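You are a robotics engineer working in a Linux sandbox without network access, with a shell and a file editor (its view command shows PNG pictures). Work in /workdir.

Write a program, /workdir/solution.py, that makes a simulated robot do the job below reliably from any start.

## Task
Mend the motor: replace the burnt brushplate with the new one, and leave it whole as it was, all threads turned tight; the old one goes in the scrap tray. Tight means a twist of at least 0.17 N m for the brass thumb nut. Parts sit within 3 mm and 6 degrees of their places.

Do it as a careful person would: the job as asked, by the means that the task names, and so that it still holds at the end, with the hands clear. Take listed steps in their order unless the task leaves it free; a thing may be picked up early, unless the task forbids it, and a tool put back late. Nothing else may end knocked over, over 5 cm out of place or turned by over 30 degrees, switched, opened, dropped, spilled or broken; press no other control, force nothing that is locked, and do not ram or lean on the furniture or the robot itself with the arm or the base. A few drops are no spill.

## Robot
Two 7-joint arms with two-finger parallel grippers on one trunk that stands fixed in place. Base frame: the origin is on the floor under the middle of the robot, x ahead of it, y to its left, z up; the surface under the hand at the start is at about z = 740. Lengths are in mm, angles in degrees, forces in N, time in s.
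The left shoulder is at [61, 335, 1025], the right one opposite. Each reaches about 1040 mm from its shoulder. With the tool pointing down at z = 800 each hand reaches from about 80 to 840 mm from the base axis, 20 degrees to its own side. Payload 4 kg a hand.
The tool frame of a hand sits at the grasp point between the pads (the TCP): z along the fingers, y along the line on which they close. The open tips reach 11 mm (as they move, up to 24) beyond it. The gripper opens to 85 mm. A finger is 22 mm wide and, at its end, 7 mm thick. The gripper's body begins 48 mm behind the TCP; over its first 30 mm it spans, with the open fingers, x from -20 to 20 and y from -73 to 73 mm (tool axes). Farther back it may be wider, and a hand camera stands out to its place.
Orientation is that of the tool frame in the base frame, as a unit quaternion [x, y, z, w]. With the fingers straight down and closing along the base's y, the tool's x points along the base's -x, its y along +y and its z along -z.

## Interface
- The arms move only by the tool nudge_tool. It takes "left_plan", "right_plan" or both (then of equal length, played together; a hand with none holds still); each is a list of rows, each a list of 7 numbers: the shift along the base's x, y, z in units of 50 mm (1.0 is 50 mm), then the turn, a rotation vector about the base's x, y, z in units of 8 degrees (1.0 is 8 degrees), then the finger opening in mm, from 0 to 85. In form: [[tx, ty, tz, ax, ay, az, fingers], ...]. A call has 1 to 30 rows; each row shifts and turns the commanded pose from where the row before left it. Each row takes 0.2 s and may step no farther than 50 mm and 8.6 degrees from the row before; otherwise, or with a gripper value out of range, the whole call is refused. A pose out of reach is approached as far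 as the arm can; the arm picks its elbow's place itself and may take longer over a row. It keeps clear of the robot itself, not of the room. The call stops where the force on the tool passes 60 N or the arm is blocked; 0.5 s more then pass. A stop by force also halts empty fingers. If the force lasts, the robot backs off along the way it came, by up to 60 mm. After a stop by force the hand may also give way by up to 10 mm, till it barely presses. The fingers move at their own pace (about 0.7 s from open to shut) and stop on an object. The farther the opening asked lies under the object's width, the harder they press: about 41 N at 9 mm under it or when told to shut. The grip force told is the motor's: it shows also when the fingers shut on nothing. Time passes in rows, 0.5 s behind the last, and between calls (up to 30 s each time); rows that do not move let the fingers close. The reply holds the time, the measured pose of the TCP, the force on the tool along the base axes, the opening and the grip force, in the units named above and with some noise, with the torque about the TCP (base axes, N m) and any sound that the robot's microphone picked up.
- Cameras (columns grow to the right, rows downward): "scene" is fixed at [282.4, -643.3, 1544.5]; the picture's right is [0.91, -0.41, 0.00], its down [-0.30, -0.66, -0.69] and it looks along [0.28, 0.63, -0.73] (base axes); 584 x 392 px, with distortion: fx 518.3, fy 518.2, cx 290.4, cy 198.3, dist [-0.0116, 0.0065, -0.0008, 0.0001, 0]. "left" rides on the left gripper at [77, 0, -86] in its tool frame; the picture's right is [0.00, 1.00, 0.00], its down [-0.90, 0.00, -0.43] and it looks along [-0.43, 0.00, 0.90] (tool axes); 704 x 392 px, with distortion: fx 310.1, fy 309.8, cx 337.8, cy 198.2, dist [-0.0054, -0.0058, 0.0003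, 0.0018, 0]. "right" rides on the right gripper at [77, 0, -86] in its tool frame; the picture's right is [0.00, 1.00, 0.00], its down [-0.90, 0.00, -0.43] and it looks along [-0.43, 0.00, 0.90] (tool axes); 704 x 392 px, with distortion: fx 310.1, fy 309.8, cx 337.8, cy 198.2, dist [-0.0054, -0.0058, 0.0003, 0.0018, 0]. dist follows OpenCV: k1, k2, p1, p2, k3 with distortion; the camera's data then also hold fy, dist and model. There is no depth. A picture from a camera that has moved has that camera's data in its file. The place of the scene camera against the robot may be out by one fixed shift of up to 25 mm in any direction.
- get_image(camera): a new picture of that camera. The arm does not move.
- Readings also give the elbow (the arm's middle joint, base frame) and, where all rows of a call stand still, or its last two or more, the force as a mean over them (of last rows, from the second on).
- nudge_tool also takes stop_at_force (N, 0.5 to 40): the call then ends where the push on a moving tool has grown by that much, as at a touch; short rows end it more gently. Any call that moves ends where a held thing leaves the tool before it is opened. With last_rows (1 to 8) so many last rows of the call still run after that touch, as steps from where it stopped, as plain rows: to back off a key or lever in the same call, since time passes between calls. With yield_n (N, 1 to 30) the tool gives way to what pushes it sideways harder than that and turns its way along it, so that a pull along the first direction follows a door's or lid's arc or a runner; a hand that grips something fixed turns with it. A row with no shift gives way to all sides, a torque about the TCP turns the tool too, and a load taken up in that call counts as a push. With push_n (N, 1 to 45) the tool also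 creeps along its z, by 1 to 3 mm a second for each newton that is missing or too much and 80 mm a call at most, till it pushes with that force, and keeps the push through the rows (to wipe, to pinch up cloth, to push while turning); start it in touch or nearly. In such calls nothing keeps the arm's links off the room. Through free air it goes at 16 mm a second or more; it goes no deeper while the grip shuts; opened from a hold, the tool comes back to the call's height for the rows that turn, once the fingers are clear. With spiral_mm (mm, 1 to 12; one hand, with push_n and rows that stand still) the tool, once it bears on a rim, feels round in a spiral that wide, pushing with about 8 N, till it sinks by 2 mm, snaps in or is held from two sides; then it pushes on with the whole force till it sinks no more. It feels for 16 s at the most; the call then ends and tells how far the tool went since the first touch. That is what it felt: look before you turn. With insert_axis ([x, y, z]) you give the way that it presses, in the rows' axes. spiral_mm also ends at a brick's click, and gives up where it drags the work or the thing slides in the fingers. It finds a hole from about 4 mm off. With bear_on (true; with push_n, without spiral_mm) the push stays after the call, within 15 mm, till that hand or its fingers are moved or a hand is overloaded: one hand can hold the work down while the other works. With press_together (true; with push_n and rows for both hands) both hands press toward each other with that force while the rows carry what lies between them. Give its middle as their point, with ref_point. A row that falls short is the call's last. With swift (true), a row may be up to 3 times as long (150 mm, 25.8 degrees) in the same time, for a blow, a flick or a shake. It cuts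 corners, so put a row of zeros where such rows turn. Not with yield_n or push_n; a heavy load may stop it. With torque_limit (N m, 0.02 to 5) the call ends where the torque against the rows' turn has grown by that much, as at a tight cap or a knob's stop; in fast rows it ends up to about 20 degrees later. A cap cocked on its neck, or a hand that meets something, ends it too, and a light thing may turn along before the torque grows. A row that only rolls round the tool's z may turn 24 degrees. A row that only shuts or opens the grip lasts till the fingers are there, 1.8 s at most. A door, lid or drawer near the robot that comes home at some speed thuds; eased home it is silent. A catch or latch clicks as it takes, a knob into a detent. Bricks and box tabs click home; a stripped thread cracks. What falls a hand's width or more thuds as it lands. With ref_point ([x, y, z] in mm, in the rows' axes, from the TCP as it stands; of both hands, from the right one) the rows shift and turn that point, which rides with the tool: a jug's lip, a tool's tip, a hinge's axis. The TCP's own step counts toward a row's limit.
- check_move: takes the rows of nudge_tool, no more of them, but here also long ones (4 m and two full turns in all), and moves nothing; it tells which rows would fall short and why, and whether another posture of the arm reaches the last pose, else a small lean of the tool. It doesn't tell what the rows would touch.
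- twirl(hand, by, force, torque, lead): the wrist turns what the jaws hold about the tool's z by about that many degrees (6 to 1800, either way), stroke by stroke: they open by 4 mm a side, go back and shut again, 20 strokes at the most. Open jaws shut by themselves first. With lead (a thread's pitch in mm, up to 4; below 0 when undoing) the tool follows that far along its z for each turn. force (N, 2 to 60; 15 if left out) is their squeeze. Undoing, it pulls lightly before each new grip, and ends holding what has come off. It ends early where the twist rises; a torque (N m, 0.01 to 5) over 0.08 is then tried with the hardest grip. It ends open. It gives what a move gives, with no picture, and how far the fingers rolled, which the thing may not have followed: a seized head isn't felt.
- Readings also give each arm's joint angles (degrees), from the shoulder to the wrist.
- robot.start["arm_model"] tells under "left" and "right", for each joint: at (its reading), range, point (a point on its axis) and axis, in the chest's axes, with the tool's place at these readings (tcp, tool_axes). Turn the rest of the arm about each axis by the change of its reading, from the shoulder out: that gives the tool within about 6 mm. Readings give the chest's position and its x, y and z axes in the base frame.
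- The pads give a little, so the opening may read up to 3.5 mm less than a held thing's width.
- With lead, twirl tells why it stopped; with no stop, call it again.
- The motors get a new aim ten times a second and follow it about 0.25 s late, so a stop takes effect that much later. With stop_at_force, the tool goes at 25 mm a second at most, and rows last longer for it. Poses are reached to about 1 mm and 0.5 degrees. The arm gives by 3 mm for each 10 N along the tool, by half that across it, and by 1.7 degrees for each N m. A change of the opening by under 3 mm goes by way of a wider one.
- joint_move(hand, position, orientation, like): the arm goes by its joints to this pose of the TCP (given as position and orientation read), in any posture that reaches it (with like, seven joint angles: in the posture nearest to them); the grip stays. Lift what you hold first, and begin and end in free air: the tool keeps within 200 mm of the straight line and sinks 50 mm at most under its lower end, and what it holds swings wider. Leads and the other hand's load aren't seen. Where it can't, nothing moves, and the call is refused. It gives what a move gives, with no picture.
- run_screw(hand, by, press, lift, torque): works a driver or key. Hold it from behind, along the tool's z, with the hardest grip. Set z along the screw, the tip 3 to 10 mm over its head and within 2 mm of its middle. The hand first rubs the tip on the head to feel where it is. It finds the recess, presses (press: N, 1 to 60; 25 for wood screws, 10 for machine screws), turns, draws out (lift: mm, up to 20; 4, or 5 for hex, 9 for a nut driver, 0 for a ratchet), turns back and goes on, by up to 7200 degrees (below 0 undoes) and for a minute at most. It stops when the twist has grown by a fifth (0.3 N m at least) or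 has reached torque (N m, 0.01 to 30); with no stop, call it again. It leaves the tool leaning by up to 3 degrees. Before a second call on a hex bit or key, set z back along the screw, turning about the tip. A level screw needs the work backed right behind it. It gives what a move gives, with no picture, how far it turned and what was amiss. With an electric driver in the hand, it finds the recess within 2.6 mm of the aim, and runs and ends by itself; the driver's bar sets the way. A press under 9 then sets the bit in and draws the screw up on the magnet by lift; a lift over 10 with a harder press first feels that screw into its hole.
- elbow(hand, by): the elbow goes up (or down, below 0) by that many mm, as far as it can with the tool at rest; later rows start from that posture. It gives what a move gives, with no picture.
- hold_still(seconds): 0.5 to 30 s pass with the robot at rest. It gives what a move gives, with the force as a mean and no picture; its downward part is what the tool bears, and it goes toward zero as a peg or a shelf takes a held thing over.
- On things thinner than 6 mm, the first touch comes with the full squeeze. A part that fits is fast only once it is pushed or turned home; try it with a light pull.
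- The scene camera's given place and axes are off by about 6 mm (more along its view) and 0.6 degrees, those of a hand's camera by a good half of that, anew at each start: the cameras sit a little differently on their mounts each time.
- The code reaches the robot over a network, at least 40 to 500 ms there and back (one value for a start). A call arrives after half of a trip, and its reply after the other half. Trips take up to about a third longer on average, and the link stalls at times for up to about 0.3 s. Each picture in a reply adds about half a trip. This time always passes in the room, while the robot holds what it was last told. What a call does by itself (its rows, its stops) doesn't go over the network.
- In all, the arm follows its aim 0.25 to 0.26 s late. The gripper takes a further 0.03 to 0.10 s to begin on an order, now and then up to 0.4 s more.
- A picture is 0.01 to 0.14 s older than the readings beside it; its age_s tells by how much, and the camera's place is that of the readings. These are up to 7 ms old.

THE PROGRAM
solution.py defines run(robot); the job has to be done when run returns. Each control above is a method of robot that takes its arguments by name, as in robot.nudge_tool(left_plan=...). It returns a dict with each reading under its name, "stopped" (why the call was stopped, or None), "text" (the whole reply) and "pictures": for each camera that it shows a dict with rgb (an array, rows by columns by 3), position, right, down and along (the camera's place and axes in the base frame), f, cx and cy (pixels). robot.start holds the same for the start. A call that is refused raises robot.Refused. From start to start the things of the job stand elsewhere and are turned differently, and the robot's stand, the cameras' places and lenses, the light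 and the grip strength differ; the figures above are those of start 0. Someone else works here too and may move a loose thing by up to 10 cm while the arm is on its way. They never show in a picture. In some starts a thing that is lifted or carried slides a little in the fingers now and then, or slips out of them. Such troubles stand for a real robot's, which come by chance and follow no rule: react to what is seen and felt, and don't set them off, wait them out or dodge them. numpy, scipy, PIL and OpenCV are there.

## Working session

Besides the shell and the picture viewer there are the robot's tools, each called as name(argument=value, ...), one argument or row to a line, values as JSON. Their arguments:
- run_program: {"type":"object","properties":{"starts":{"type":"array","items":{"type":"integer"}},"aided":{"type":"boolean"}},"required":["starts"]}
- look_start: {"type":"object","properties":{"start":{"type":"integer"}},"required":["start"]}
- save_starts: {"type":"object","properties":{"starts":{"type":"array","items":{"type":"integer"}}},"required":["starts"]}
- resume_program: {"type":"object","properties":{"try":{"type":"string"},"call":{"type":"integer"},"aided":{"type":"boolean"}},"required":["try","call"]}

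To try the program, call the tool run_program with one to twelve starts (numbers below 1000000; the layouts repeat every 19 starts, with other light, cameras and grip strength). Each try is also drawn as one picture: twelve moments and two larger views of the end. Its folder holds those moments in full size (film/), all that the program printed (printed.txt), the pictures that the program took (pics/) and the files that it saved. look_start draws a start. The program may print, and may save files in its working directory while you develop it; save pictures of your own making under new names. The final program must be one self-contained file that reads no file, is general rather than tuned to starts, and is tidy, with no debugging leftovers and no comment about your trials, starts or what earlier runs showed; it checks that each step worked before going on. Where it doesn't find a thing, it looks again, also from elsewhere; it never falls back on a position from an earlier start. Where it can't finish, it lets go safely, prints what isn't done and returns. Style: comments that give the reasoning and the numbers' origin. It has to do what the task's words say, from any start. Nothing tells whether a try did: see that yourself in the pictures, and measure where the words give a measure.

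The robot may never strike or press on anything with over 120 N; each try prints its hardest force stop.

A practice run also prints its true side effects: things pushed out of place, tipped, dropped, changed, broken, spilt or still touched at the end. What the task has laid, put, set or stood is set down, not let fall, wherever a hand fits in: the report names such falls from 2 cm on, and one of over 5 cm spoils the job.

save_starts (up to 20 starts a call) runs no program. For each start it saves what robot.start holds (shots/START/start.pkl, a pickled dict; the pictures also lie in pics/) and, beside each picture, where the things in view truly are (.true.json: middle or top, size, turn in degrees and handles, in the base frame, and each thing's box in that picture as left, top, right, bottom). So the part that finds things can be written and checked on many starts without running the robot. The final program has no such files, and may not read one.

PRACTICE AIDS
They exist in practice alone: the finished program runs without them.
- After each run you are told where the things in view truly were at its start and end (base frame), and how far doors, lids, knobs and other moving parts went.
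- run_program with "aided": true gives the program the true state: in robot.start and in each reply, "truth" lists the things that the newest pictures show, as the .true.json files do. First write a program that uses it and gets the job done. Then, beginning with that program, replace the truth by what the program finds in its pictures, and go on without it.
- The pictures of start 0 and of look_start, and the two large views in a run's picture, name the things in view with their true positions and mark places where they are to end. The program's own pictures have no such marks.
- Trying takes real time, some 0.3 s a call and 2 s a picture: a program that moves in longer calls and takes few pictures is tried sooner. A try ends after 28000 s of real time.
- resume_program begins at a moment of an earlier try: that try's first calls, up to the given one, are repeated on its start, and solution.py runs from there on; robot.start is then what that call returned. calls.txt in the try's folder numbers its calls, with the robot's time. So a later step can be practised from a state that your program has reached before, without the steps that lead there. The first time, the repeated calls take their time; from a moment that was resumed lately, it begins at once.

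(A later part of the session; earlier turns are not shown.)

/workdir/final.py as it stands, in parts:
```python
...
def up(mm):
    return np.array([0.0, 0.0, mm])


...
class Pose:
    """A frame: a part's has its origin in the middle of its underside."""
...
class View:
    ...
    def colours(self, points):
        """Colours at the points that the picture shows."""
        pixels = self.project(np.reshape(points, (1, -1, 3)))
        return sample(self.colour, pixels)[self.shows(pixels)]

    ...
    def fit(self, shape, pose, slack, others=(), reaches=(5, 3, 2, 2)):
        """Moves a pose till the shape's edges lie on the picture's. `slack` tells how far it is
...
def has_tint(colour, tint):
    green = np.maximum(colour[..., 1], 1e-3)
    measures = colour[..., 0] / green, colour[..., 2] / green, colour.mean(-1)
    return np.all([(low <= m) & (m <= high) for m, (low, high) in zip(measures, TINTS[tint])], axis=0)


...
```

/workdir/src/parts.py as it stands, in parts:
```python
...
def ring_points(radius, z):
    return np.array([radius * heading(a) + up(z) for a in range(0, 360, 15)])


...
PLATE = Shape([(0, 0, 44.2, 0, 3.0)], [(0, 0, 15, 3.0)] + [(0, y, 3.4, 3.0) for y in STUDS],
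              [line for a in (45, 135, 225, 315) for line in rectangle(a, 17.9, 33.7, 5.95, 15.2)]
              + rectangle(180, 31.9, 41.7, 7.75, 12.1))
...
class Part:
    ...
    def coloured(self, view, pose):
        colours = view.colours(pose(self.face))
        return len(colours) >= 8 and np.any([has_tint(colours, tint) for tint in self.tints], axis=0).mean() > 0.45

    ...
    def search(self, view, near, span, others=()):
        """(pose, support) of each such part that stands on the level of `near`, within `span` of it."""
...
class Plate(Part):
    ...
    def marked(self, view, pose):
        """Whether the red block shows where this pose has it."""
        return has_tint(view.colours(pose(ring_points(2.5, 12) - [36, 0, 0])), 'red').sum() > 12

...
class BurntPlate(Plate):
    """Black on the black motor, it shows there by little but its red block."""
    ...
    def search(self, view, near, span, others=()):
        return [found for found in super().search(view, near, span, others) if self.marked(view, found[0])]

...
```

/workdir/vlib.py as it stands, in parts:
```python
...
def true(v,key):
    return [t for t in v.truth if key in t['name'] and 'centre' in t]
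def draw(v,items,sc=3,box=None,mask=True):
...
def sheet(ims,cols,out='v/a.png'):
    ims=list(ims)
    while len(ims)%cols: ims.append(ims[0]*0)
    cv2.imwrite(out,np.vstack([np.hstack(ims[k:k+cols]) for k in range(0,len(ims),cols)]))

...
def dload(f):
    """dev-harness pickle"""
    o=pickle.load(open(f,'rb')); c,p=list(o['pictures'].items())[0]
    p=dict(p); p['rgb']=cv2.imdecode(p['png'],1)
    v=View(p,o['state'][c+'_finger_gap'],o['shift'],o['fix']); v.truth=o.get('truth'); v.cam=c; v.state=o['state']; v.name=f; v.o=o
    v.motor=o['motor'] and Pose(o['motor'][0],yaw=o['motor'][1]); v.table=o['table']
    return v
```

run_program(
  starts=[20,21,22,23,24,25,26,27,28,29,30,31],
  aided=true,
)

```text
start 20: the program ran to its end; ended at 895 s after 386 calls; force stops 0; side effects: none; picture: runs/017_start20/film.png
truly, at the start (base frame, mm): new brushplate middle [534.0, 190.0, 747.0], turned -143.0 degrees; motor end cover middle [585.0, 0.0, 831.0], turned -90.0 degrees; brass thumb nut middle [585.0, 38.0, 850.0], turned -90.0 degrees; brass thumb nut middle [585.0, -38.0, 850.0], turned -90.0 degrees; scrap tray top [563.0, -226.0, 744.0], turned -90.0 degrees; scrap tray middle [563.0, -226.0, 752.0], turned -90.0 degrees
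truly, at the end (base frame, mm): new brushplate middle [585.0, 0.0, 822.0], turned -91.0 degrees; motor end cover middle [586.0, 0.0, 831.0], turned -90.0 degrees; brass thumb nut middle [585.0, 38.0, 850.0], turned -87.0 degrees; brass thumb nut middle [585.0, -38.0, 850.0], turned -92.0 degrees; burnt brushplate middle [564.0, -229.0, 751.0], turned -45.0 degrees; scrap tray top [563.0, -226.0, 744.0], turned -90.0 degrees; white loom lead middle [573.0, -476.0, 744.0]; scrap tray middle [563.0, -226.0, 752.0], turned -90.0 degrees; red loom lead middle [620.0, -512.0, 744.0]; blue loom lead middle [614.0, -554.0, 744.0]; white loom plug middle [719.0, -410.0, 748.0], turned -90.0 degrees
calls 357 pictures 35 time 841.8
AUDIT right nut turned on by 1.0
AUDIT left nut turned on by 1.0

start 21: the program ran to its end; ended at 552 s after 245 calls; force stops 0; side effects: none; picture: runs/017_start21/film.png
truly, at the start (base frame, mm): new brushplate middle [591.0, 251.0, 747.0], turned 69.0 degrees; motor end cover middle [635.0, 50.0, 831.0], turned -90.0 degrees; brass thumb nut middle [635.0, 88.0, 850.0], turned -90.0 degrees; brass thumb nut middle [635.0, 12.0, 850.0], turned -90.0 degrees; scrap tray top [624.0, -188.0, 744.0], turned -89.0 degrees; scrap tray middle [624.0, -188.0, 752.0], turned -89.0 degrees; white loom lead middle [623.0, -426.0, 744.0]; red loom lead middle [670.0, -462.0, 744.0]; white loom plug middle [769.0, -360.0, 748.0], turned -90.0 degrees
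truly, at the end (base frame, mm): new brushplate middle [591.0, 251.0, 747.0], turned 69.0 degrees; insulating disc middle [465.0, 191.0, 745.0], turned 180.0 degrees; motor end cover middle [444.0, 50.0, 759.0], turned 180.0 degrees; brass thumb nut middle [527.0, -38.0, 753.0], turned -6.0 degrees; brass thumb nut middle [541.0, 120.0, 753.0], turned 33.0 degrees; burnt brushplate middle [446.0, -100.0, 747.0], turned -135.0 degrees; scrap tray top [624.0, -188.0, 744.0], turned -89.0 degrees; white loom lead middle [623.0, -426.0, 744.0]; red loom lead middle [670.0, -462.0, 744.0]; blue loom lead middle [664.0, -504.0, 744.0]; scrap tray middle [624.0, -188.0, 752.0], turned -89.0 degrees
take off the right nut: left arm stopped in row 2 (left hand): the held thing left the tool
put the burnt brushplate in the scrap tray: the burnt brushplate is not seen where it should be
put the burnt brushplate in the scrap tray: the burnt brushplate is not seen where it should be
put the burnt brushplate in the scrap tray: the burnt brushplate is not seen where it should be
put the burnt brushplate in the scrap tray: the burnt brushplate is not seen where it should be
put the burnt brushplate in the scrap tray: the burnt brushplate is not seen where it should be
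put the burnt brushplate in the scrap tray: the burnt brushplate is not seen where it should be
put the burnt brushplate in the scrap tray: the burnt brushplate is not seen where it should be
put the burnt brushplate in the scrap tray: the burnt brushplate is not seen where it should be
Not done: put the burnt brushplate in the scrap tray, and all that follows it.
calls 245 pictures 42 time 551.7

start 22: the program crashed; ended at 767 s after 346 calls; force stops 0; side effects: mend nut1 is still touched; picture: runs/017_start22/film.png
truly, at the start (base frame, mm): new brushplate middle [430.0, 82.0, 747.0], turned -2.0 degrees; motor end cover middle [585.0, -50.0, 831.0], turned -90.0 degrees; brass thumb nut middle [585.0, -12.0, 850.0], turned -90.0 degrees; brass thumb nut middle [585.0, -88.0, 850.0], turned -90.0 degrees; scrap tray top [513.0, -309.0, 744.0], turned -74.0 degrees; scrap tray middle [513.0, -309.0, 752.0], turned -74.0 degrees
truly, at the end (base frame, mm): 
screw on the left nut: the left nut is not seen where it should be
screw on the left nut: the left nut is not seen in the fingers
screw on the left nut: the left nut is not seen in the fingers
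screw on the left nut: the left nut is not seen in the fingers
screw on the left nut: the left nut is not seen in the fingers
screw on the left nut: the left nut is not seen in the fingers
screw on the left nut: the left nut is not seen in the fingers
screw on the left nut: the left nut is not seen in the fingers
Not done: screw on the left nut, and all that follows it.
set the part aside: the left nut is not seen in the fingers
calls 338 pictures 44 time 755.6
Traceback (most recent call last):
  File "solution.py", line 1462, in run
    if robot.start.get('truth') and job.worker: audit(job)
                                                ~~~~~^^^^^
  File "solution.py", line 1455, in audit
    a = yaw(nut); job.worker.twirl(90, 1.0); b = yaw(nut)
  File "solution.py", line 1450, in yaw
    t = min((t for t in DEV['truth'] if 'nut' in t['name']), key=lambda t: flat_distance(t['centre'], nut.home.origin))
ValueError: min() iterable argument is empty

start 23: the program ran to its end; ended at 568 s after 250 calls; force stops 0; side effects: none; picture: runs/017_start23/film.png
truly, at the start (base frame, mm): new brushplate middle [607.0, 261.0, 747.0], turned 163.0 degrees; motor end cover middle [635.0, 100.0, 831.0], turned -90.0 degrees; brass thumb nut middle [635.0, 138.0, 850.0], turned -90.0 degrees; brass thumb nut middle [635.0, 62.0, 850.0], turned -90.0 degrees; scrap tray top [719.0, -152.0, 744.0], turned -111.0 degrees; scrap tray middle [719.0, -152.0, 752.0], turned -111.0 degrees
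truly, at the end (base frame, mm): new brushplate middle [607.0, 261.0, 747.0], turned 163.0 degrees; insulating disc middle [435.0, 49.0, 745.0], turned -180.0 degrees; motor end cover middle [454.0, 239.0, 759.0], turned 0.0 degrees; brass thumb nut middle [494.0, 130.0, 753.0], turned -79.0 degrees; brass thumb nut middle [524.0, 9.0, 753.0], turned -2.0 degrees; burnt brushplate middle [506.0, -100.0, 747.0], turned -135.0 degrees; scrap tray top [719.0, -152.0, 744.0], turned -111.0 degrees; white loom lead middle [623.0, -376.0, 744.0]; blue loom lead middle [664.0, -454.0, 744.0]; red loom lead middle [670.0, -412.0, 744.0]
put the burnt brushplate in the scrap tray: the burnt brushplate is not seen where it should be
put the burnt brushplate in the scrap tray: the burnt brushplate is not seen where it should be
put the burnt brushplate in the scrap tray: the burnt brushplate is not seen where it should be
put the burnt brushplate in the scrap tray: the burnt brushplate is not seen where it should be
put the burnt brushplate in the scrap tray: the burnt brushplate is not seen where it should be
put the burnt brushplate in the scrap tray: the burnt brushplate is not seen where it should be
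put the burnt brushplate in the scrap tray: the burnt brushplate is not seen where it should be
put the burnt brushplate in the scrap tray: the burnt brushplate is not seen where it should be
Not done: put the burnt brushplate in the scrap tray, and all that follows it.
calls 250 pictures 43 time 567.4

start 24: the program ran to its end; ended at 938 s after 377 calls; force stops 0; side effects: none; picture: runs/017_start24/film.png
truly, at the start (base frame, mm): new brushplate middle [534.0, 171.0, 747.0], turned -150.0 degrees; motor end cover middle [635.0, -50.0, 831.0], turned -90.0 degrees; brass thumb nut middle [635.0, -12.0, 850.0], turned -90.0 degrees; brass thumb nut middle [635.0, -88.0, 850.0], turned -90.0 degrees; scrap tray top [649.0, -314.0, 744.0], turned -55.0 degrees; scrap tray middle [649.0, -314.0, 752.0], turned -55.0 degrees; white loom lead middle [624.0, -526.0, 744.0]
truly, at the end (base frame, mm): new brushplate middle [635.0, -50.0, 822.0], turned -90.0 degrees; motor end cover middle [636.0, -50.0, 831.0], turned -90.0 degrees; brass thumb nut middle [635.0, -12.0, 850.0], turned -94.0 degrees; brass thumb nut middle [635.0, -88.0, 850.0], turned -99.0 degrees; burnt brushplate middle [649.0, -317.0, 751.0], turned -60.0 degrees; scrap tray top [649.0, -314.0, 744.0], turned -55.0 degrees; white loom lead middle [624.0, -526.0, 744.0]; scrap tray middle [649.0, -314.0, 752.0], turned -55.0 degrees; red loom lead middle [670.0, -561.0, 744.0]
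calls 348 pictures 34 time 879.9
AUDIT right nut turned on by 1.0
AUDIT left nut turned on by 1.0

start 25: the program ran to its end; ended at 882 s after 392 calls; force stops 0; side effects: none; picture: runs/017_start25/film.png
truly, at the start (base frame, mm): new brushplate middle [527.0, 149.0, 747.0], turned -72.0 degrees; motor end cover middle [585.0, 0.0, 831.0], turned -90.0 degrees; brass thumb nut middle [585.0, 38.0, 850.0], turned -90.0 degrees; brass thumb nut middle [585.0, -38.0, 850.0], turned -90.0 degrees; scrap tray top [551.0, -255.0, 744.0], turned -94.0 degrees; scrap tray middle [551.0, -255.0, 752.0], turned -94.0 degrees; white loom lead middle [574.0, -476.0, 744.0]; white loom plug middle [719.0, -410.0, 748.0], turned -90.0 degrees; red loom lead middle [620.0, -511.0, 744.0]; blue loom lead middle [615.0, -554.0, 744.0]
truly, at the end (base frame, mm): new brushplate middle [585.0, -1.0, 822.0], turned -91.0 degrees; motor end cover middle [586.0, 0.0, 831.0], turned -90.0 degrees; brass thumb nut middle [585.0, 38.0, 850.0], turned -80.0 degrees; brass thumb nut middle [585.0, -38.0, 850.0], turned -88.0 degrees; burnt brushplate middle [554.0, -257.0, 751.0], turned -45.0 degrees; scrap tray top [551.0, -255.0, 744.0], turned -94.0 degrees; white loom lead middle [574.0, -476.0, 744.0]; scrap tray middle [551.0, -255.0, 752.0], turned -94.0 degrees; red loom lead middle [620.0, -511.0, 744.0]; blue loom lead middle [615.0, -554.0, 744.0]; white loom plug middle [719.0, -410.0, 748.0], turned -90.0 degrees
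screw on the left nut: right arm stopped in row 7 (right hand): the held thing left the tool
calls 363 pictures 36 time 831.9
AUDIT right nut turned on by 1.0
AUDIT left nut turned on by 5.0

start 26: the program ran to its end; ended at 928 s after 408 calls; force stops 0; side effects: none; picture: runs/017_start26/film.png
truly, at the start (base frame, mm): new brushplate middle [683.0, 158.0, 747.0], turned -41.0 degrees; motor end cover middle [585.0, -50.0, 831.0], turned -90.0 degrees; brass thumb nut middle [585.0, -12.0, 850.0], turned -90.0 degrees; brass thumb nut middle [585.0, -88.0, 850.0], turned -90.0 degrees; scrap tray top [517.0, -299.0, 744.0], turned -91.0 degrees; scrap tray middle [517.0, -299.0, 752.0], turned -91.0 degrees; white loom lead middle [574.0, -526.0, 744.0]; white loom plug middle [719.0, -460.0, 748.0], turned -90.0 degrees
truly, at the end (base frame, mm): new brushplate middle [585.0, -50.0, 822.0], turned -90.0 degrees; insulating disc middle [585.0, -50.0, 835.0], turned -91.0 degrees; motor end cover middle [585.0, -50.0, 831.0], turned -90.0 degrees; brass thumb nut middle [585.0, -12.0, 850.0], turned -88.0 degrees; brass thumb nut middle [585.0, -88.0, 850.0], turned -94.0 degrees; burnt brushplate middle [521.0, -300.0, 751.0], turned -60.0 degrees; scrap tray top [517.0, -299.0, 744.0], turned -91.0 degrees; scrap tray middle [517.0, -299.0, 752.0], turned -91.0 degrees; white loom lead middle [574.0, -526.0, 744.0]; red loom lead middle [620.0, -561.0, 744.0]; blue loom lead middle [615.0, -604.0, 744.0]; white loom plug middle [719.0, -460.0, 748.0], turned -90.0 degrees
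calls 379 pictures 40 time 875.5
AUDIT right nut turned on by 0.0
AUDIT left nut turned on by 1.0

start 27: the program ran to its end; ended at 931 s after 377 calls; force stops 0; side effects: none; picture: runs/017_start27/film.png
truly, at the start (base frame, mm): new brushplate middle [537.0, 55.0, 747.0], turned 58.0 degrees; motor end cover middle [685.0, -50.0, 831.0], turned -90.0 degrees; brass thumb nut middle [685.0, -12.0, 850.0], turned -90.0 degrees; brass thumb nut middle [685.0, -88.0, 850.0], turned -90.0 degrees; scrap tray top [664.0, -315.0, 744.0], turned -106.0 degrees; scrap tray middle [664.0, -315.0, 752.0], turned -106.0 degrees
truly, at the end (base frame, mm): new brushplate middle [684.0, -51.0, 822.0], turned -90.0 degrees; motor end cover middle [685.0, -49.0, 831.0], turned -90.0 degrees; brass thumb nut middle [685.0, -12.0, 850.0], turned -98.0 degrees; brass thumb nut middle [685.0, -88.0, 850.0], turned -95.0 degrees; burnt brushplate middle [666.0, -317.0, 751.0], turned -60.0 degrees; scrap tray top [664.0, -315.0, 744.0], turned -106.0 degrees; scrap tray middle [664.0, -315.0, 752.0], turned -106.0 degrees; white loom lead middle [674.0, -526.0, 744.0]
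calls 348 pictures 34 time 877.2
AUDIT right nut turned on by 0.0
AUDIT left nut turned on by 1.0

start 28: the program ran to its end; ended at 621 s after 251 calls; force stops 0; side effects: none; picture: runs/017_start28/film.png
truly, at the start (base frame, mm): new brushplate middle [692.0, 136.0, 747.0], turned 91.0 degrees; motor end cover middle [635.0, 0.0, 831.0], turned -90.0 degrees; brass thumb nut middle [635.0, 38.0, 850.0], turned -90.0 degrees; brass thumb nut middle [635.0, -38.0, 850.0], turned -90.0 degrees; scrap tray top [638.0, -198.0, 744.0], turned -104.0 degrees; scrap tray middle [638.0, -198.0, 752.0], turned -104.0 degrees
truly, at the end (base frame, mm): new brushplate middle [692.0, 136.0, 747.0], turned 91.0 degrees; insulating disc middle [435.0, 50.0, 745.0], turned -180.0 degrees; motor end cover middle [556.0, 210.0, 759.0], turned -180.0 degrees; brass thumb nut middle [493.0, -31.0, 753.0], turned -6.0 degrees; brass thumb nut middle [525.0, 90.0, 753.0], turned -62.0 degrees; burnt brushplate middle [456.0, -140.0, 747.0], turned -135.0 degrees; scrap tray top [638.0, -198.0, 744.0], turned -104.0 degrees; white loom lead middle [624.0, -476.0, 744.0]; red loom lead middle [670.0, -511.0, 744.0]; blue loom lead middle [665.0, -554.0, 744.0]; scrap tray middle [638.0, -198.0, 752.0], turned -104.0 degrees
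put the burnt brushplate in the scrap tray: the burnt brushplate is not seen where it should be
put the burnt brushplate in the scrap tray: the burnt brushplate is not seen where it should be
put the burnt brushplate in the scrap tray: the burnt brushplate is not seen where it should be
put the burnt brushplate in the scrap tray: the burnt brushplate is not seen where it should be
put the burnt brushplate in the scrap tray: the burnt brushplate is not seen where it should be
put the burnt brushplate in the scrap tray: the burnt brushplate is not seen where it should be
put the burnt brushplate in the scrap tray: the burnt brushplate is not seen where it should be
put the burnt brushplate in the scrap tray: the burnt brushplate is not seen where it should be
Not done: put the burnt brushplate in the scrap tray, and all that follows it.
calls 251 pictures 43 time 620.3

start 29: the program ran to its end; ended at 974 s after 409 calls; force stops 0; side effects: none; picture: runs/017_start29/film.png
truly, at the start (base frame, mm): new brushplate middle [616.0, 258.0, 747.0], turned 59.0 degrees; motor end cover middle [535.0, 100.0, 831.0], turned -90.0 degrees; brass thumb nut middle [535.0, 138.0, 850.0], turned -90.0 degrees; brass thumb nut middle [535.0, 62.0, 850.0], turned -90.0 degrees; scrap tray top [589.0, -69.0, 744.0], turned -86.0 degrees; scrap tray middle [589.0, -69.0, 752.0], turned -86.0 degrees; white loom lead middle [524.0, -376.0, 744.0]; white loom plug middle [669.0, -310.0, 748.0], turned -90.0 degrees; red loom lead middle [570.0, -411.0, 744.0]
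truly, at the end (base frame, mm): motor end cover middle [535.0, 100.0, 831.0], turned -90.0 degrees; brass thumb nut middle [535.0, 138.0, 850.0], turned -110.0 degrees; brass thumb nut middle [535.0, 62.0, 850.0], turned -176.0 degrees; burnt brushplate middle [591.0, -72.0, 751.0], turned -135.0 degrees; scrap tray top [589.0, -69.0, 744.0], turned -86.0 degrees; white loom lead middle [524.0, -376.0, 744.0]; red loom lead middle [570.0, -411.0, 744.0]; blue loom lead middle [565.0, -454.0, 744.0]; blue loom plug middle [604.0, -532.0, 748.0], turned -180.0 degrees; red loom plug middle [668.0, -467.0, 748.0], turned -180.0 degrees
see how the burnt brushplate sits: the burnt brushplate is not seen where it should be
see how the burnt brushplate sits: the burnt brushplate is not seen where it should be
see how the burnt brushplate sits: the burnt brushplate is not seen where it should be
calls 380 pictures 41 time 919.6
AUDIT right nut turned on by 0.0
AUDIT left nut turned on by 1.0

start 30: the program ran to its end; ended at 951 s after 409 calls; force stops 0; side effects: none; picture: runs/017_start30/film.png
truly, at the start (base frame, mm): new brushplate middle [509.0, 250.0, 747.0], turned 97.0 degrees; motor end cover middle [535.0, 0.0, 831.0], turned -90.0 degrees; brass thumb nut middle [535.0, 38.0, 850.0], turned -90.0 degrees; brass thumb nut middle [535.0, -38.0, 850.0], turned -90.0 degrees; scrap tray top [617.0, -192.0, 744.0], turned -83.0 degrees; scrap tray middle [617.0, -192.0, 752.0], turned -83.0 degrees; white loom plug middle [669.0, -410.0, 748.0], turned -90.0 degrees; white loom lead middle [524.0, -476.0, 744.0]; red loom lead middle [570.0, -511.0, 744.0]; motor leaflet middle [831.0, -62.0, 873.0], turned -92.0 degrees
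truly, at the end (base frame, mm): new brushplate middle [535.0, 1.0, 822.0], turned -91.0 degrees; motor end cover middle [535.0, 0.0, 831.0], turned -91.0 degrees; brass thumb nut middle [535.0, -38.0, 850.0], turned -86.0 degrees; burnt brushplate middle [621.0, -193.0, 751.0], turned -46.0 degrees; scrap tray top [617.0, -192.0, 744.0], turned -83.0 degrees; white loom lead middle [524.0, -476.0, 744.0]; red loom lead middle [570.0, -511.0, 744.0]; blue loom lead middle [565.0, -554.0, 744.0]; white loom plug middle [669.0, -410.0, 748.0], turned -90.0 degrees; scrap tray middle [617.0, -192.0, 752.0], turned -83.0 degrees; blue loom plug middle [604.0, -632.0, 748.0], turned -180.0 degrees; red loom plug middle [668.0, -567.0, 748.0], turned -180.0 degrees
calls 380 pictures 40 time 898.5
AUDIT right nut turned on by 1.0
AUDIT left nut turned on by 0.0

start 31: the program ran to its end; ended at 854 s after 387 calls; force stops 0; side effects: none; picture: runs/017_start31/film.png
truly, at the start (base frame, mm): new brushplate middle [541.0, 184.0, 747.0], turned -58.0 degrees; motor end cover middle [585.0, -50.0, 831.0], turned -90.0 degrees; brass thumb nut middle [585.0, -12.0, 850.0], turned -90.0 degrees; brass thumb nut middle [585.0, -88.0, 850.0], turned -90.0 degrees; scrap tray top [499.0, -209.0, 744.0], turned -98.0 degrees; scrap tray middle [499.0, -209.0, 752.0], turned -98.0 degrees; white loom lead middle [574.0, -526.0, 744.0]; white loom plug middle [719.0, -460.0, 748.0], turned -90.0 degrees
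truly, at the end (base frame, mm): new brushplate middle [585.0, -50.0, 822.0], turned -91.0 degrees; motor end cover middle [585.0, -49.0, 831.0], turned -91.0 degrees; brass thumb nut middle [585.0, -12.0, 850.0], turned -88.0 degrees; brass thumb nut middle [585.0, -88.0, 850.0], turned -94.0 degrees; burnt brushplate middle [500.0, -212.0, 751.0], turned -45.0 degrees; scrap tray top [499.0, -209.0, 744.0], turned -98.0 degrees; scrap tray middle [499.0, -209.0, 752.0], turned -98.0 degrees; white loom lead middle [574.0, -526.0, 744.0]; red loom lead middle [620.0, -561.0, 744.0]; blue loom lead middle [615.0, -604.0, 744.0]; white loom plug middle [719.0, -460.0, 748.0], turned -90.0 degrees
calls 358 pictures 35 time 807.0
AUDIT right nut turned on by 1.0
AUDIT left nut turned on by 0.0
```

```bash
cd /workdir; grep -n "twirl\|feel_height \|< feel" runs/017_start{20,25,29}/log.txt | sed -E 's/\{.hand.*lead.: 1.0\}//' | cut -c1-260; grep -h -i "sound\|crack\|thud\|click" runs/017_start*/log.txt | cut -c1-250 | head
```

```text
runs/017_start20/log.txt:27:[ 18   34.4]   < feel_height -0.2
runs/017_start20/log.txt:405:[278  617.4]   < feel_height -0.2
runs/017_start20/log.txt:416:[287  641.0]    twirl r 0  [585.3 -37.7 876.4] d [-0.2  0.5 -0.3] [-74.8  -0.2   0. ] F [0.3, 0.6, -0.1] T [-0.02, -0.02, 0.03] gap 37.2 0.1 J7 55.0 fingers rolled: 1.0 strokes: 2 stopped: the twist at the wrist rose to the torque 
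runs/017_start20/log.txt:419:[290  655.6]    twirl r 0  [585.3 -38.2 876.4] d [ 0.6 -0.1 -0.1] [-76.2  -0.2   0. ] F [-0.4, -0.2, 0.3] T [0.02, 0.02, -0.01] gap 37.1 0.1 J7 54.0 fingers rolled: 1.0 strokes: 2 stopped: the twist at the wrist rose to the torque 
runs/017_start20/log.txt:483:[340  795.3]   < feel_height -0.4
runs/017_start20/log.txt:494:[349  818.7]    twirl r 0  [584.8  38.7 876.2] d [ 0.2  0.6 -0.4] [-74.6  -0.    0. ] F [0.3, -0.1, 0.5] T [-0.02, 0.0, -0.01] gap 36.5 0.1 J7 51.2 fingers rolled: 1.0 strokes: 2 stopped: the twist at the wrist rose to the torque a
runs/017_start20/log.txt:497:[352  833.9]    twirl r 0  [585.1  37.4 877. ] d [ 0.3 -0.5  0. ] [-73.5   0.1  -0.1] F [-0.5, -0.4, -0.5] T [0.02, -0.03, -0.02] gap 37.3 0.1 J7 52.7 fingers rolled: 1.0 strokes: 2 stopped: the twist at the wrist rose to the torqu
runs/017_start20/log.txt:515:[366  861.2]  twirl r 0  [585.3 -38.1 876.5] d [ 0.3 -0.8  0.3] [-162.8    0.1   -0.2] F [0.2, 0.5, 0.7] T [0.03, -0.03, 0.0] gap 37.5 0.0 J7 -17.5 fingers rolled: 90.0 strokes: 2
runs/017_start20/log.txt:531:[380  885.4]  twirl r 0  [585.1  37.9 877.5] d [ 0.2 -0.   0.4] [-156.2    0.     0.2] F [-0.2, 0.2, 0.5] T [-0.03, 0.01, -0.03] gap 36.2 0.2 J7 -13.7 fingers rolled: 90.0 strokes: 2
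runs/017_start25/log.txt:27:[ 18   33.5]   < feel_height -0.1
runs/017_start25/log.txt:396:[271  594.3]   < feel_height -0.3
runs/017_start25/log.txt:407:[280  618.1]    twirl r 0  [585.2 -37.2 878.8] d [-0.   0.3  0.9] [-98.7   0.   -0.3] F [-0.2, -0.6, -0.6] T [-0.02, 0.01, 0.02] gap 37.3 0.1 J7 32.6 fingers rolled: 22.0 strokes: 2 stopped: the twist at the wrist rose to the torqu
runs/017_start25/log.txt:410:[283  632.7]    twirl r 0  [584.7 -36.9 878. ] d [-0.4  0.9  0. ] [-73.5  -0.    0. ] F [0.4, -0.3, -0.8] T [-0.02, -0.04, -0.01] gap 37.1 0.1 J7 54.4 fingers rolled: 0.0 strokes: 2 stopped: the twist at the wrist rose to the torqu
runs/017_start25/log.txt:499:[346  784.6]   < feel_height -0.3
runs/017_start25/log.txt:510:[355  808.8]    twirl r 0  [584.9  38.4 877.1] d [ 0.2  0.3 -0.2] [-89.7  -0.   -0.2] F [-0.5, 0.2, 0.1] T [-0.02, 0.0, -0.03] gap 36.9 0.1 J7 39.9 fingers rolled: 18.0 strokes: 2 stopped: the twist at the wrist rose to the torque 
runs/017_start25/log.txt:513:[358  823.5]    twirl r 0  [584.9  38.3 876.7] d [-0.1  0.1 -0.2] [-67.3   0.1  -0.1] F [-0.9, -0.4, 0.4] T [0.01, -0.03, -0.02] gap 37.7 0.0 J7 56.8 fingers rolled: 0.0 strokes: 2 stopped: the twist at the wrist rose to the torque
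runs/017_start25/log.txt:531:[372  850.2]  twirl r 0  [585.2 -37.9 877.2] d [ 0.8  0.1 -0.2] [-163.     0.    -0.7] F [-1.2, 0.3, -0.5] T [0.04, 0.01, 0.02] gap 37.0 0.1 J7 -21.5 fingers rolled: 90.0 strokes: 2
runs/017_start25/log.txt:547:[386  873.0]  twirl r 0  [584.8  38.4 876.8] d [-0.1 -0.7 -0.5] [-156.6   -0.2    0.2] F [-0.5, 0.2, -0.2] T [-0.01, 0.03, 0.0] gap 37.2 0.0 J7 -16.4 fingers rolled: 90.0 strokes: 2
runs/017_start29/log.txt:26:[ 18   38.8]   < feel_height 0.1
runs/017_start29/log.txt:446:[299  671.5]   < feel_height -0.4
runs/017_start29/log.txt:457:[308  694.6]    twirl l 0  [533.9  61.9 877.3] d [-0.2 -0.6  0.2] [-160.7   -0.     0. ] F [-0.6, -0.4, -0.6] T [0.01, -0.01, 0.0] gap 37.4 0.1 J7 -26.2 fingers rolled: 1.0 strokes: 2 stopped: the twist at the wrist rose to the tor
runs/017_start29/log.txt:460:[311  708.8]    twirl l 0  [532.6  61.6 877.3] d [-2.1 -0.5 -0.2] [-163.8   -0.3    0.2] F [-0.5, -0.1, 0.6] T [-0.01, -0.02, 0.02] gap 37.5 0.0 J7 -24.0 fingers rolled: 1.0 strokes: 2 stopped: the twist at the wrist rose to the to
runs/017_start29/log.txt:523:[360  847.1]   < feel_height -0.6
runs/017_start29/log.txt:534:[369  877.4]    twirl l 0  [535.  138.9 876.2] d [ 0.   0.8 -0.9] [83.4 -0.4 -0.3] F [0.0, 0.0, 0.5] T [0.0, 0.0, -0.01] gap 37.9 0.0 J7 66.8 fingers rolled: 120.0 strokes: 3
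runs/017_start29/log.txt:537:[372  893.4]    twirl l 0  [534.9 138.1 877.6] d [ 0.3  0.  -0.1] [-156.    -0.1    0. ] F [-0.6, 0.3, -0.2] T [-0.02, -0.01, 0.02] gap 37.5 0.1 J7 -14.1 fingers rolled: 1.0 strokes: 2 stopped: the twist at the wrist rose to the to
runs/017_start29/log.txt:540:[375  908.3]    twirl l 0  [534.3 138.  877.7] d [-0.3 -0.1  0. ] [-156.3    0.1    0.3] F [0.7, 0.3, -0.1] T [-0.02, 0.01, -0.02] gap 37.7 0.0 J7 -14.2 fingers rolled: 2.0 strokes: 2 stopped: the twist at the wrist rose to the tor
runs/017_start29/log.txt:558:[389  940.9]  twirl l 0  [534.6  62.3 878.8] d [0.2 0.5 0.4] [111.8   0.4  -0.7] F [0.5, -0.4, 0.0] T [-0.04, -0.05, -0.02] gap 37.7 0.1 J7 32.3 fingers rolled: 90.0 strokes: 2
runs/017_start29/log.txt:574:[403  965.2]  twirl l 0  [534.7 138.9 877. ] d [ 0.2  1.1 -0.4] [119.6  -0.3   0.8] F [0.9, -0.7, 0.5] T [0.03, 0.04, 0.0] gap 37.8 0.0 J7 31.5 fingers rolled: 90.0 strokes: 2
[ 49  156.6]    nudge l 30  [541.7 120.  910.8] d [-1.6  1.4  0.9] [48.5  0.2  0.1] F [0.6, 0.7, -0.1] T [0.01, 0.04, -0.03] gap 9.9 1.9 J7 110.2 heard: thud
[298  653.3]    nudge r 7  [585.4  37.2 909.1] d [ 0.4 -1.  -0.8] [29.  -0.6  0.6] F [-0.8, -1.0, -0.1] T [0.01, 0.02, -0.01] gap 0.0 32.2 J7 150.1 heard: thud stopped in row 7 (right hand): the held thing left the tool
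```

```bash
cd /workdir && grep -n "TROUBLE\|< " runs/017_start21/log.txt | cut -c1-220 | head -70
```

```text
7:[  3    4.7]   < list_parts (array([589.5, 249. , 740. ]), False, array([ 625.4, -190. ,  744. ]))
8:[  3    4.7]  < find_motor (array([634.4,  48. , 740. ]), -0.235533858446047)
25:[ 17   29.7]   < feel_height -0.1
27:[ 17   29.7]   < list_parts (array([590.5, 246.8, 739.9]), False, array([ 621.9, -171. ,  743.9]))
28:[ 17   29.7]  < measure_motor ([634.86, 49.98, 739.9], 0.21, [1.39, 1.73, -2.26, -0.18, -0.13, 0.13], 'left')
66:[ 48  149.7]   < free_spot [524.9 140.  739.9]
70:[ 50  157.6]    TROUBLE left arm stopped in row 2 (left hand): the held thing left the tool
78:[ 54  162.3]   < hunt right nut: err [-0.5  0.5 -0.1] yaw 0.0 tilt 0.0 | true [541.0, 120.0, 753.0] 33.0 0
114:[ 83  266.9]   < free_spot [524.9 -40.  739.9]
120:[ 86  275.8]    < measure_hold held [-0.8 -0.2 35.4] [-8.  -0.   0.2] left nut: err [ 0.3 -0.4 -0.1] yaw 0.0 tilt 0.6 | true [528.0, -38.0, 887.0] -5.0 1
131:[ 94  286.9]   < confirm left nut: err [-0.3 -0.3 -0.1] yaw 0.0 tilt 0.0 | true [527.0, -38.0, 753.0] -6.0 0
139:[ 98  293.3]    < confirm cover: err [-0.1 -0.   0.4] yaw 0.2 tilt 0.0 | true [635.0, 50.0, 831.0] -90.0 0
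150:[105  303.2]   < free_spot [444.9  50.  739.9]
155:[107  306.4]    < measure_hold held [ 1.7 -0.2 48.8] [89.6  0.2  0.2] cover: err [-0.1  0.1  0.6] yaw 0.4 tilt 0.4 | true [443.0, 50.0, 880.0] -180.0 0
166:[115  317.4]   < confirm cover: err [ 0.2 -0.1  0.4] yaw 0.1 tilt 0.0 | true [444.0, 50.0, 759.0] 180.0 0
174:[119  324.1]    < confirm insulating disc: err [-0.1 -0.  -0.1] yaw 0.2 tilt 0.0 | true [635.0, 50.0, 835.0] -90.0 0
185:[126  334.0]   < free_spot [464.9 190.  739.9]
190:[128  337.1]    < measure_hold held [ 0.   0.  26.8] [89.6 -0.2 -0. ] insulating disc: err [-0.5  0.   0.1] yaw 0.0 tilt 0.3 | true [466.0, 189.0, 888.0] 180.0 0
201:[136  348.8]   < confirm insulating disc: err [ 0.3 -0.4 -0.1] yaw 0.6 tilt 0.0 | true [465.0, 191.0, 745.0] 180.0 0
208:[140  354.6]   < confirm burnt brushplate: err [-0.1 -0.   0.4] yaw 0.2 tilt 0.0 | true [635.0, 50.0, 822.0] -90.0 0
213:[141  354.6]    < confirm burnt brushplate: err [-0.1 -0.   0.4] yaw 0.2 tilt 0.0 | true [635.0, 50.0, 822.0] -90.0 0
224:[148  365.9]   < free_spot [ 444.9 -100.   739.9]
229:[150  368.2]    < measure_hold held [-0.4 -0.  20.6] [44.7 -0.2  0.2] burnt brushplate: err [-1.4 -0.1 -0. ] yaw -0.1 tilt 0.4 | true [448.0, -99.0, 895.0] -135.0 0
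240:[158  379.0]   < confirm burnt brushplate: err [-0.5 -0.2  0.4] yaw -0.1 tilt 0.0 | true [446.0, -100.0, 747.0] -135.0 0
250:[163  389.2]     < confirm burnt brushplate: err [-4.9 -2.6  0.4] yaw 6.2 tilt 0.0 | true [446.0, -100.0, 747.0] -135.0 0
254:[165  393.4]      TROUBLE the burnt brushplate is not seen where it should be
264:[170  403.0]   < hunt burnt brushplate: err [-0.2  0.4  0.4] yaw -0.0 tilt 0.0 | true [446.0, -100.0, 747.0] -135.0 0
274:[174  411.1]     < confirm burnt brushplate: err [-3.9 -3.3  0.4] yaw -1.2 tilt 0.0 | true [446.0, -100.0, 747.0] -135.0 0
278:[176  415.3]      TROUBLE the burnt brushplate is not seen where it should be
288:[181  424.8]   < hunt burnt brushplate: err [-0.4  0.1  0.4] yaw 0.2 tilt 0.0 | true [446.0, -100.0, 747.0] -135.0 0
298:[185  432.6]     < confirm burnt brushplate: err [-4.8 -1.8  0.4] yaw 2.4 tilt 0.0 | true [446.0, -100.0, 747.0] -135.0 0
302:[187  436.7]      TROUBLE the burnt brushplate is not seen where it should be
312:[192  446.4]   < hunt burnt brushplate: err [-0.7  0.1  0.4] yaw 0.0 tilt 0.0 | true [446.0, -100.0, 747.0] -135.0 0
322:[196  454.2]     < confirm burnt brushplate: err [-3.1 -2.3  0.4] yaw -0.2 tilt 0.0 | true [446.0, -100.0, 747.0] -135.0 0
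326:[198  458.4]      TROUBLE the burnt brushplate is not seen where it should be
336:[203  468.3]   < hunt burnt brushplate: err [-0.5  0.   0.4] yaw -0.1 tilt 0.0 | true [446.0, -100.0, 747.0] -135.0 0
346:[207  475.9]     < confirm burnt brushplate: err [-3.1 -2.6  0.4] yaw -0.2 tilt 0.0 | true [446.0, -100.0, 747.0] -135.0 0
350:[209  480.1]      TROUBLE the burnt brushplate is not seen where it should be
360:[214  489.8]   < hunt burnt brushplate: err [-0.8  0.1  0.4] yaw -0.1 tilt 0.0 | true [446.0, -100.0, 747.0] -135.0 0
370:[218  497.6]     < confirm burnt brushplate: err [-3.4 -2.2  0.4] yaw -0.2 tilt 0.0 | true [446.0, -100.0, 747.0] -135.0 0
374:[220  501.8]      TROUBLE the burnt brushplate is not seen where it should be
384:[225  511.3]   < hunt burnt brushplate: err [-0.4 -0.1  0.4] yaw -0.0 tilt 0.0 | true [446.0, -100.0, 747.0] -135.0 0
394:[229  519.1]     < confirm burnt brushplate: err [-2.9 -2.5  0.4] yaw -0.2 tilt 0.0 | true [446.0, -100.0, 747.0] -135.0 0
398:[231  523.4]      TROUBLE the burnt brushplate is not seen where it should be
408:[236  533.1]   < hunt burnt brushplate: err [-0.9  0.1  0.4] yaw -0.0 tilt 0.0 | true [446.0, -100.0, 747.0] -135.0 0
418:[240  541.2]     < confirm burnt brushplate: err [-3.1 -2.2  0.4] yaw -0.4 tilt 0.0 | true [446.0, -100.0, 747.0] -135.0 0
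422:[242  545.4]      TROUBLE the burnt brushplate is not seen where it should be
```

```bash
cd /workdir && ls runs/017_start21/*calib* runs/017_start23/*calib* runs/017_start28/*calib* runs/017_start29/*sight* | tr '\n' ' '; cat > t16.py <<'EOF'
from vlib import *
import glob
fs=sorted(glob.glob('runs/017_start21/*calib*'))[:2]+sorted(glob.glob('runs/017_start23/*calib*'))[:2]+sorted(glob.glob('runs/017_start28/*calib*'))[:2]+sorted(glob.glob('runs/017_start29/*sight*'))[2:4]
ims=[]
for f in fs:
    v=dload(f); t=true(v,'burnt')[0]; P=Pose(np.array(t['centre'])-up(7.5),yaw=t['yaw']+90)
    p=BurntPlate('b',P,P)
    po,s=v.fit(PLATE,P,[3,3,0,0,0,2])
    c=v.colours(po(ring_points(2.5,12)-[36,0,0]))
    print(f,round(s,2),p.coloured(v,po),p.marked(v,po),len(c),has_tint(c,'red').sum(),'med',np.median(c,0) if len(c) else None, 'face',np.median(v.colours(po(p.face)),0), [round(x[1],2) for x in Plate.search(p,v,P.origin,25)])
    ims.append(draw(v,[(PLATE,po)],sc=2,box=400))
sheet(ims,4)
EOF
python3 t16.py
```

```text
runs/017_start21/p163_calibrate_on.pkl runs/017_start21/p165_calibrate_on.pkl runs/017_start21/p174_calibrate_on.pkl runs/017_start21/p176_calibrate_on.pkl runs/017_start21/p185_calibrate_on.pkl runs/017_start21/p187_calibrate_on.pkl runs/017_start21/p196_calibrate_on.pkl runs/017_start21/p198_calibrate_on.pkl runs/017_start21/p207_calibrate_on.pkl runs/017_start21/p209_calibrate_on.pkl runs/017_start21/p218_calibrate_on.pkl runs/017_start21/p220_calibrate_on.pkl runs/017_start21/p229_calibrate_on.pkl runs/017_start21/p231_calibrate_on.pkl runs/017_start21/p240_calibrate_on.pkl runs/017_start21/p242_calibrate_on.pkl runs/017_start23/p168_calibrate_on.pkl runs/017_start23/p170_calibrate_on.pkl runs/017_start23/p179_calibrate_on.pkl runs/017_start23/p181_calibrate_on.pkl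 runs/017_start23/p190_calibrate_on.pkl runs/017_start23/p192_calibrate_on.pkl runs/017_start23/p201_calibrate_on.pkl runs/017_start23/p203_calibrate_on.pkl runs/017_start23/p212_calibrate_on.pkl runs/017_start23/p214_calibrate_on.pkl runs/017_start23/p223_calibrate_on.pkl runs/017_start23/p225_calibrate_on.pkl runs/017_start23/p234_calibrate_on.pkl runs/017_start23/p236_calibrate_on.pkl runs/017_start23/p245_calibrate_on.pkl runs/017_start23/p247_calibrate_on.pkl runs/017_start28/p169_calibrate_on.pkl runs/017_start28/p171_calibrate_on.pkl runs/017_start28/p180_calibrate_on.pkl runs/017_start28/p182_calibrate_on.pkl runs/017_start28/p191_calibrate_on.pkl runs/017_start28/p193_calibrate_on.pkl runs/017_start28/p202_calibrate_on.pkl runs/017_start28/p204_calibrate_on.pkl runs/017_start28/p213_calibrate_on.pkl runs/017_start28/p215_calibrate_on.pkl runs/017_start28/p224_calibrate_on.pkl runs/017_start28/p226_calibrate_on.pkl runs/017_start28/p235_calibrate_on.pkl runs/017_start28/p237_calibrate_on.pkl runs/017_start28/p246_calibrate_on.pkl runs/017_start28/p248_calibrate_on.pkl runs/017_start29/p104_sight.pkl runs/017_start29/p125_sight.pkl runs/017_start29/p146_sight.pkl runs/017_start29/p153_sight.pkl runs/017_start29/p160_sight.pkl runs/017_start29/p167_sight.pkl runs/017_start29/p168_sight.pkl runs/017_start29/p190_sight.pkl runs/017_start29/p215_sight.pkl runs/017_start29/p236_sight.pkl runs/017_start29/p257_sight.pkl runs/017_start29/p318_sight.pkl runs/017_start21/p163_calibrate_on.pkl 0.27 True True 24 24 med [0.75 0.34 0.32] face [0.34 0.31 0.3 ] [0.32]
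runs/017_start21/p165_calibrate_on.pkl 0.24 True False 24 0 med [0.65 0.36 0.36] face [0.36 0.34 0.33] [0.37]
runs/017_start23/p168_calibrate_on.pkl 0.88 True True 24 24 med [0.74 0.33 0.31] face [0.32 0.3  0.29] [0.88]
runs/017_start23/p170_calibrate_on.pkl 0.87 True False 24 0 med [0.79 0.43 0.44] face [0.32 0.3  0.3 ] [0.87]
runs/017_start28/p169_calibrate_on.pkl 0.22 True True 24 13 med [0.75 0.34 0.32] face [0.36 0.33 0.32] [0.91]
runs/017_start28/p171_calibrate_on.pkl 0.26 True False 24 1 med [0.83 0.48 0.48] face [0.35 0.32 0.31] [0.93]
runs/017_start29/p146_sight.pkl 0.5 True False 24 6 med [0.75 0.36 0.34] face [0.32 0.3  0.28] []
runs/017_start29/p153_sight.pkl 0.5 True False 24 6 med [0.75 0.36 0.34] face [0.31 0.29 0.29] []
```

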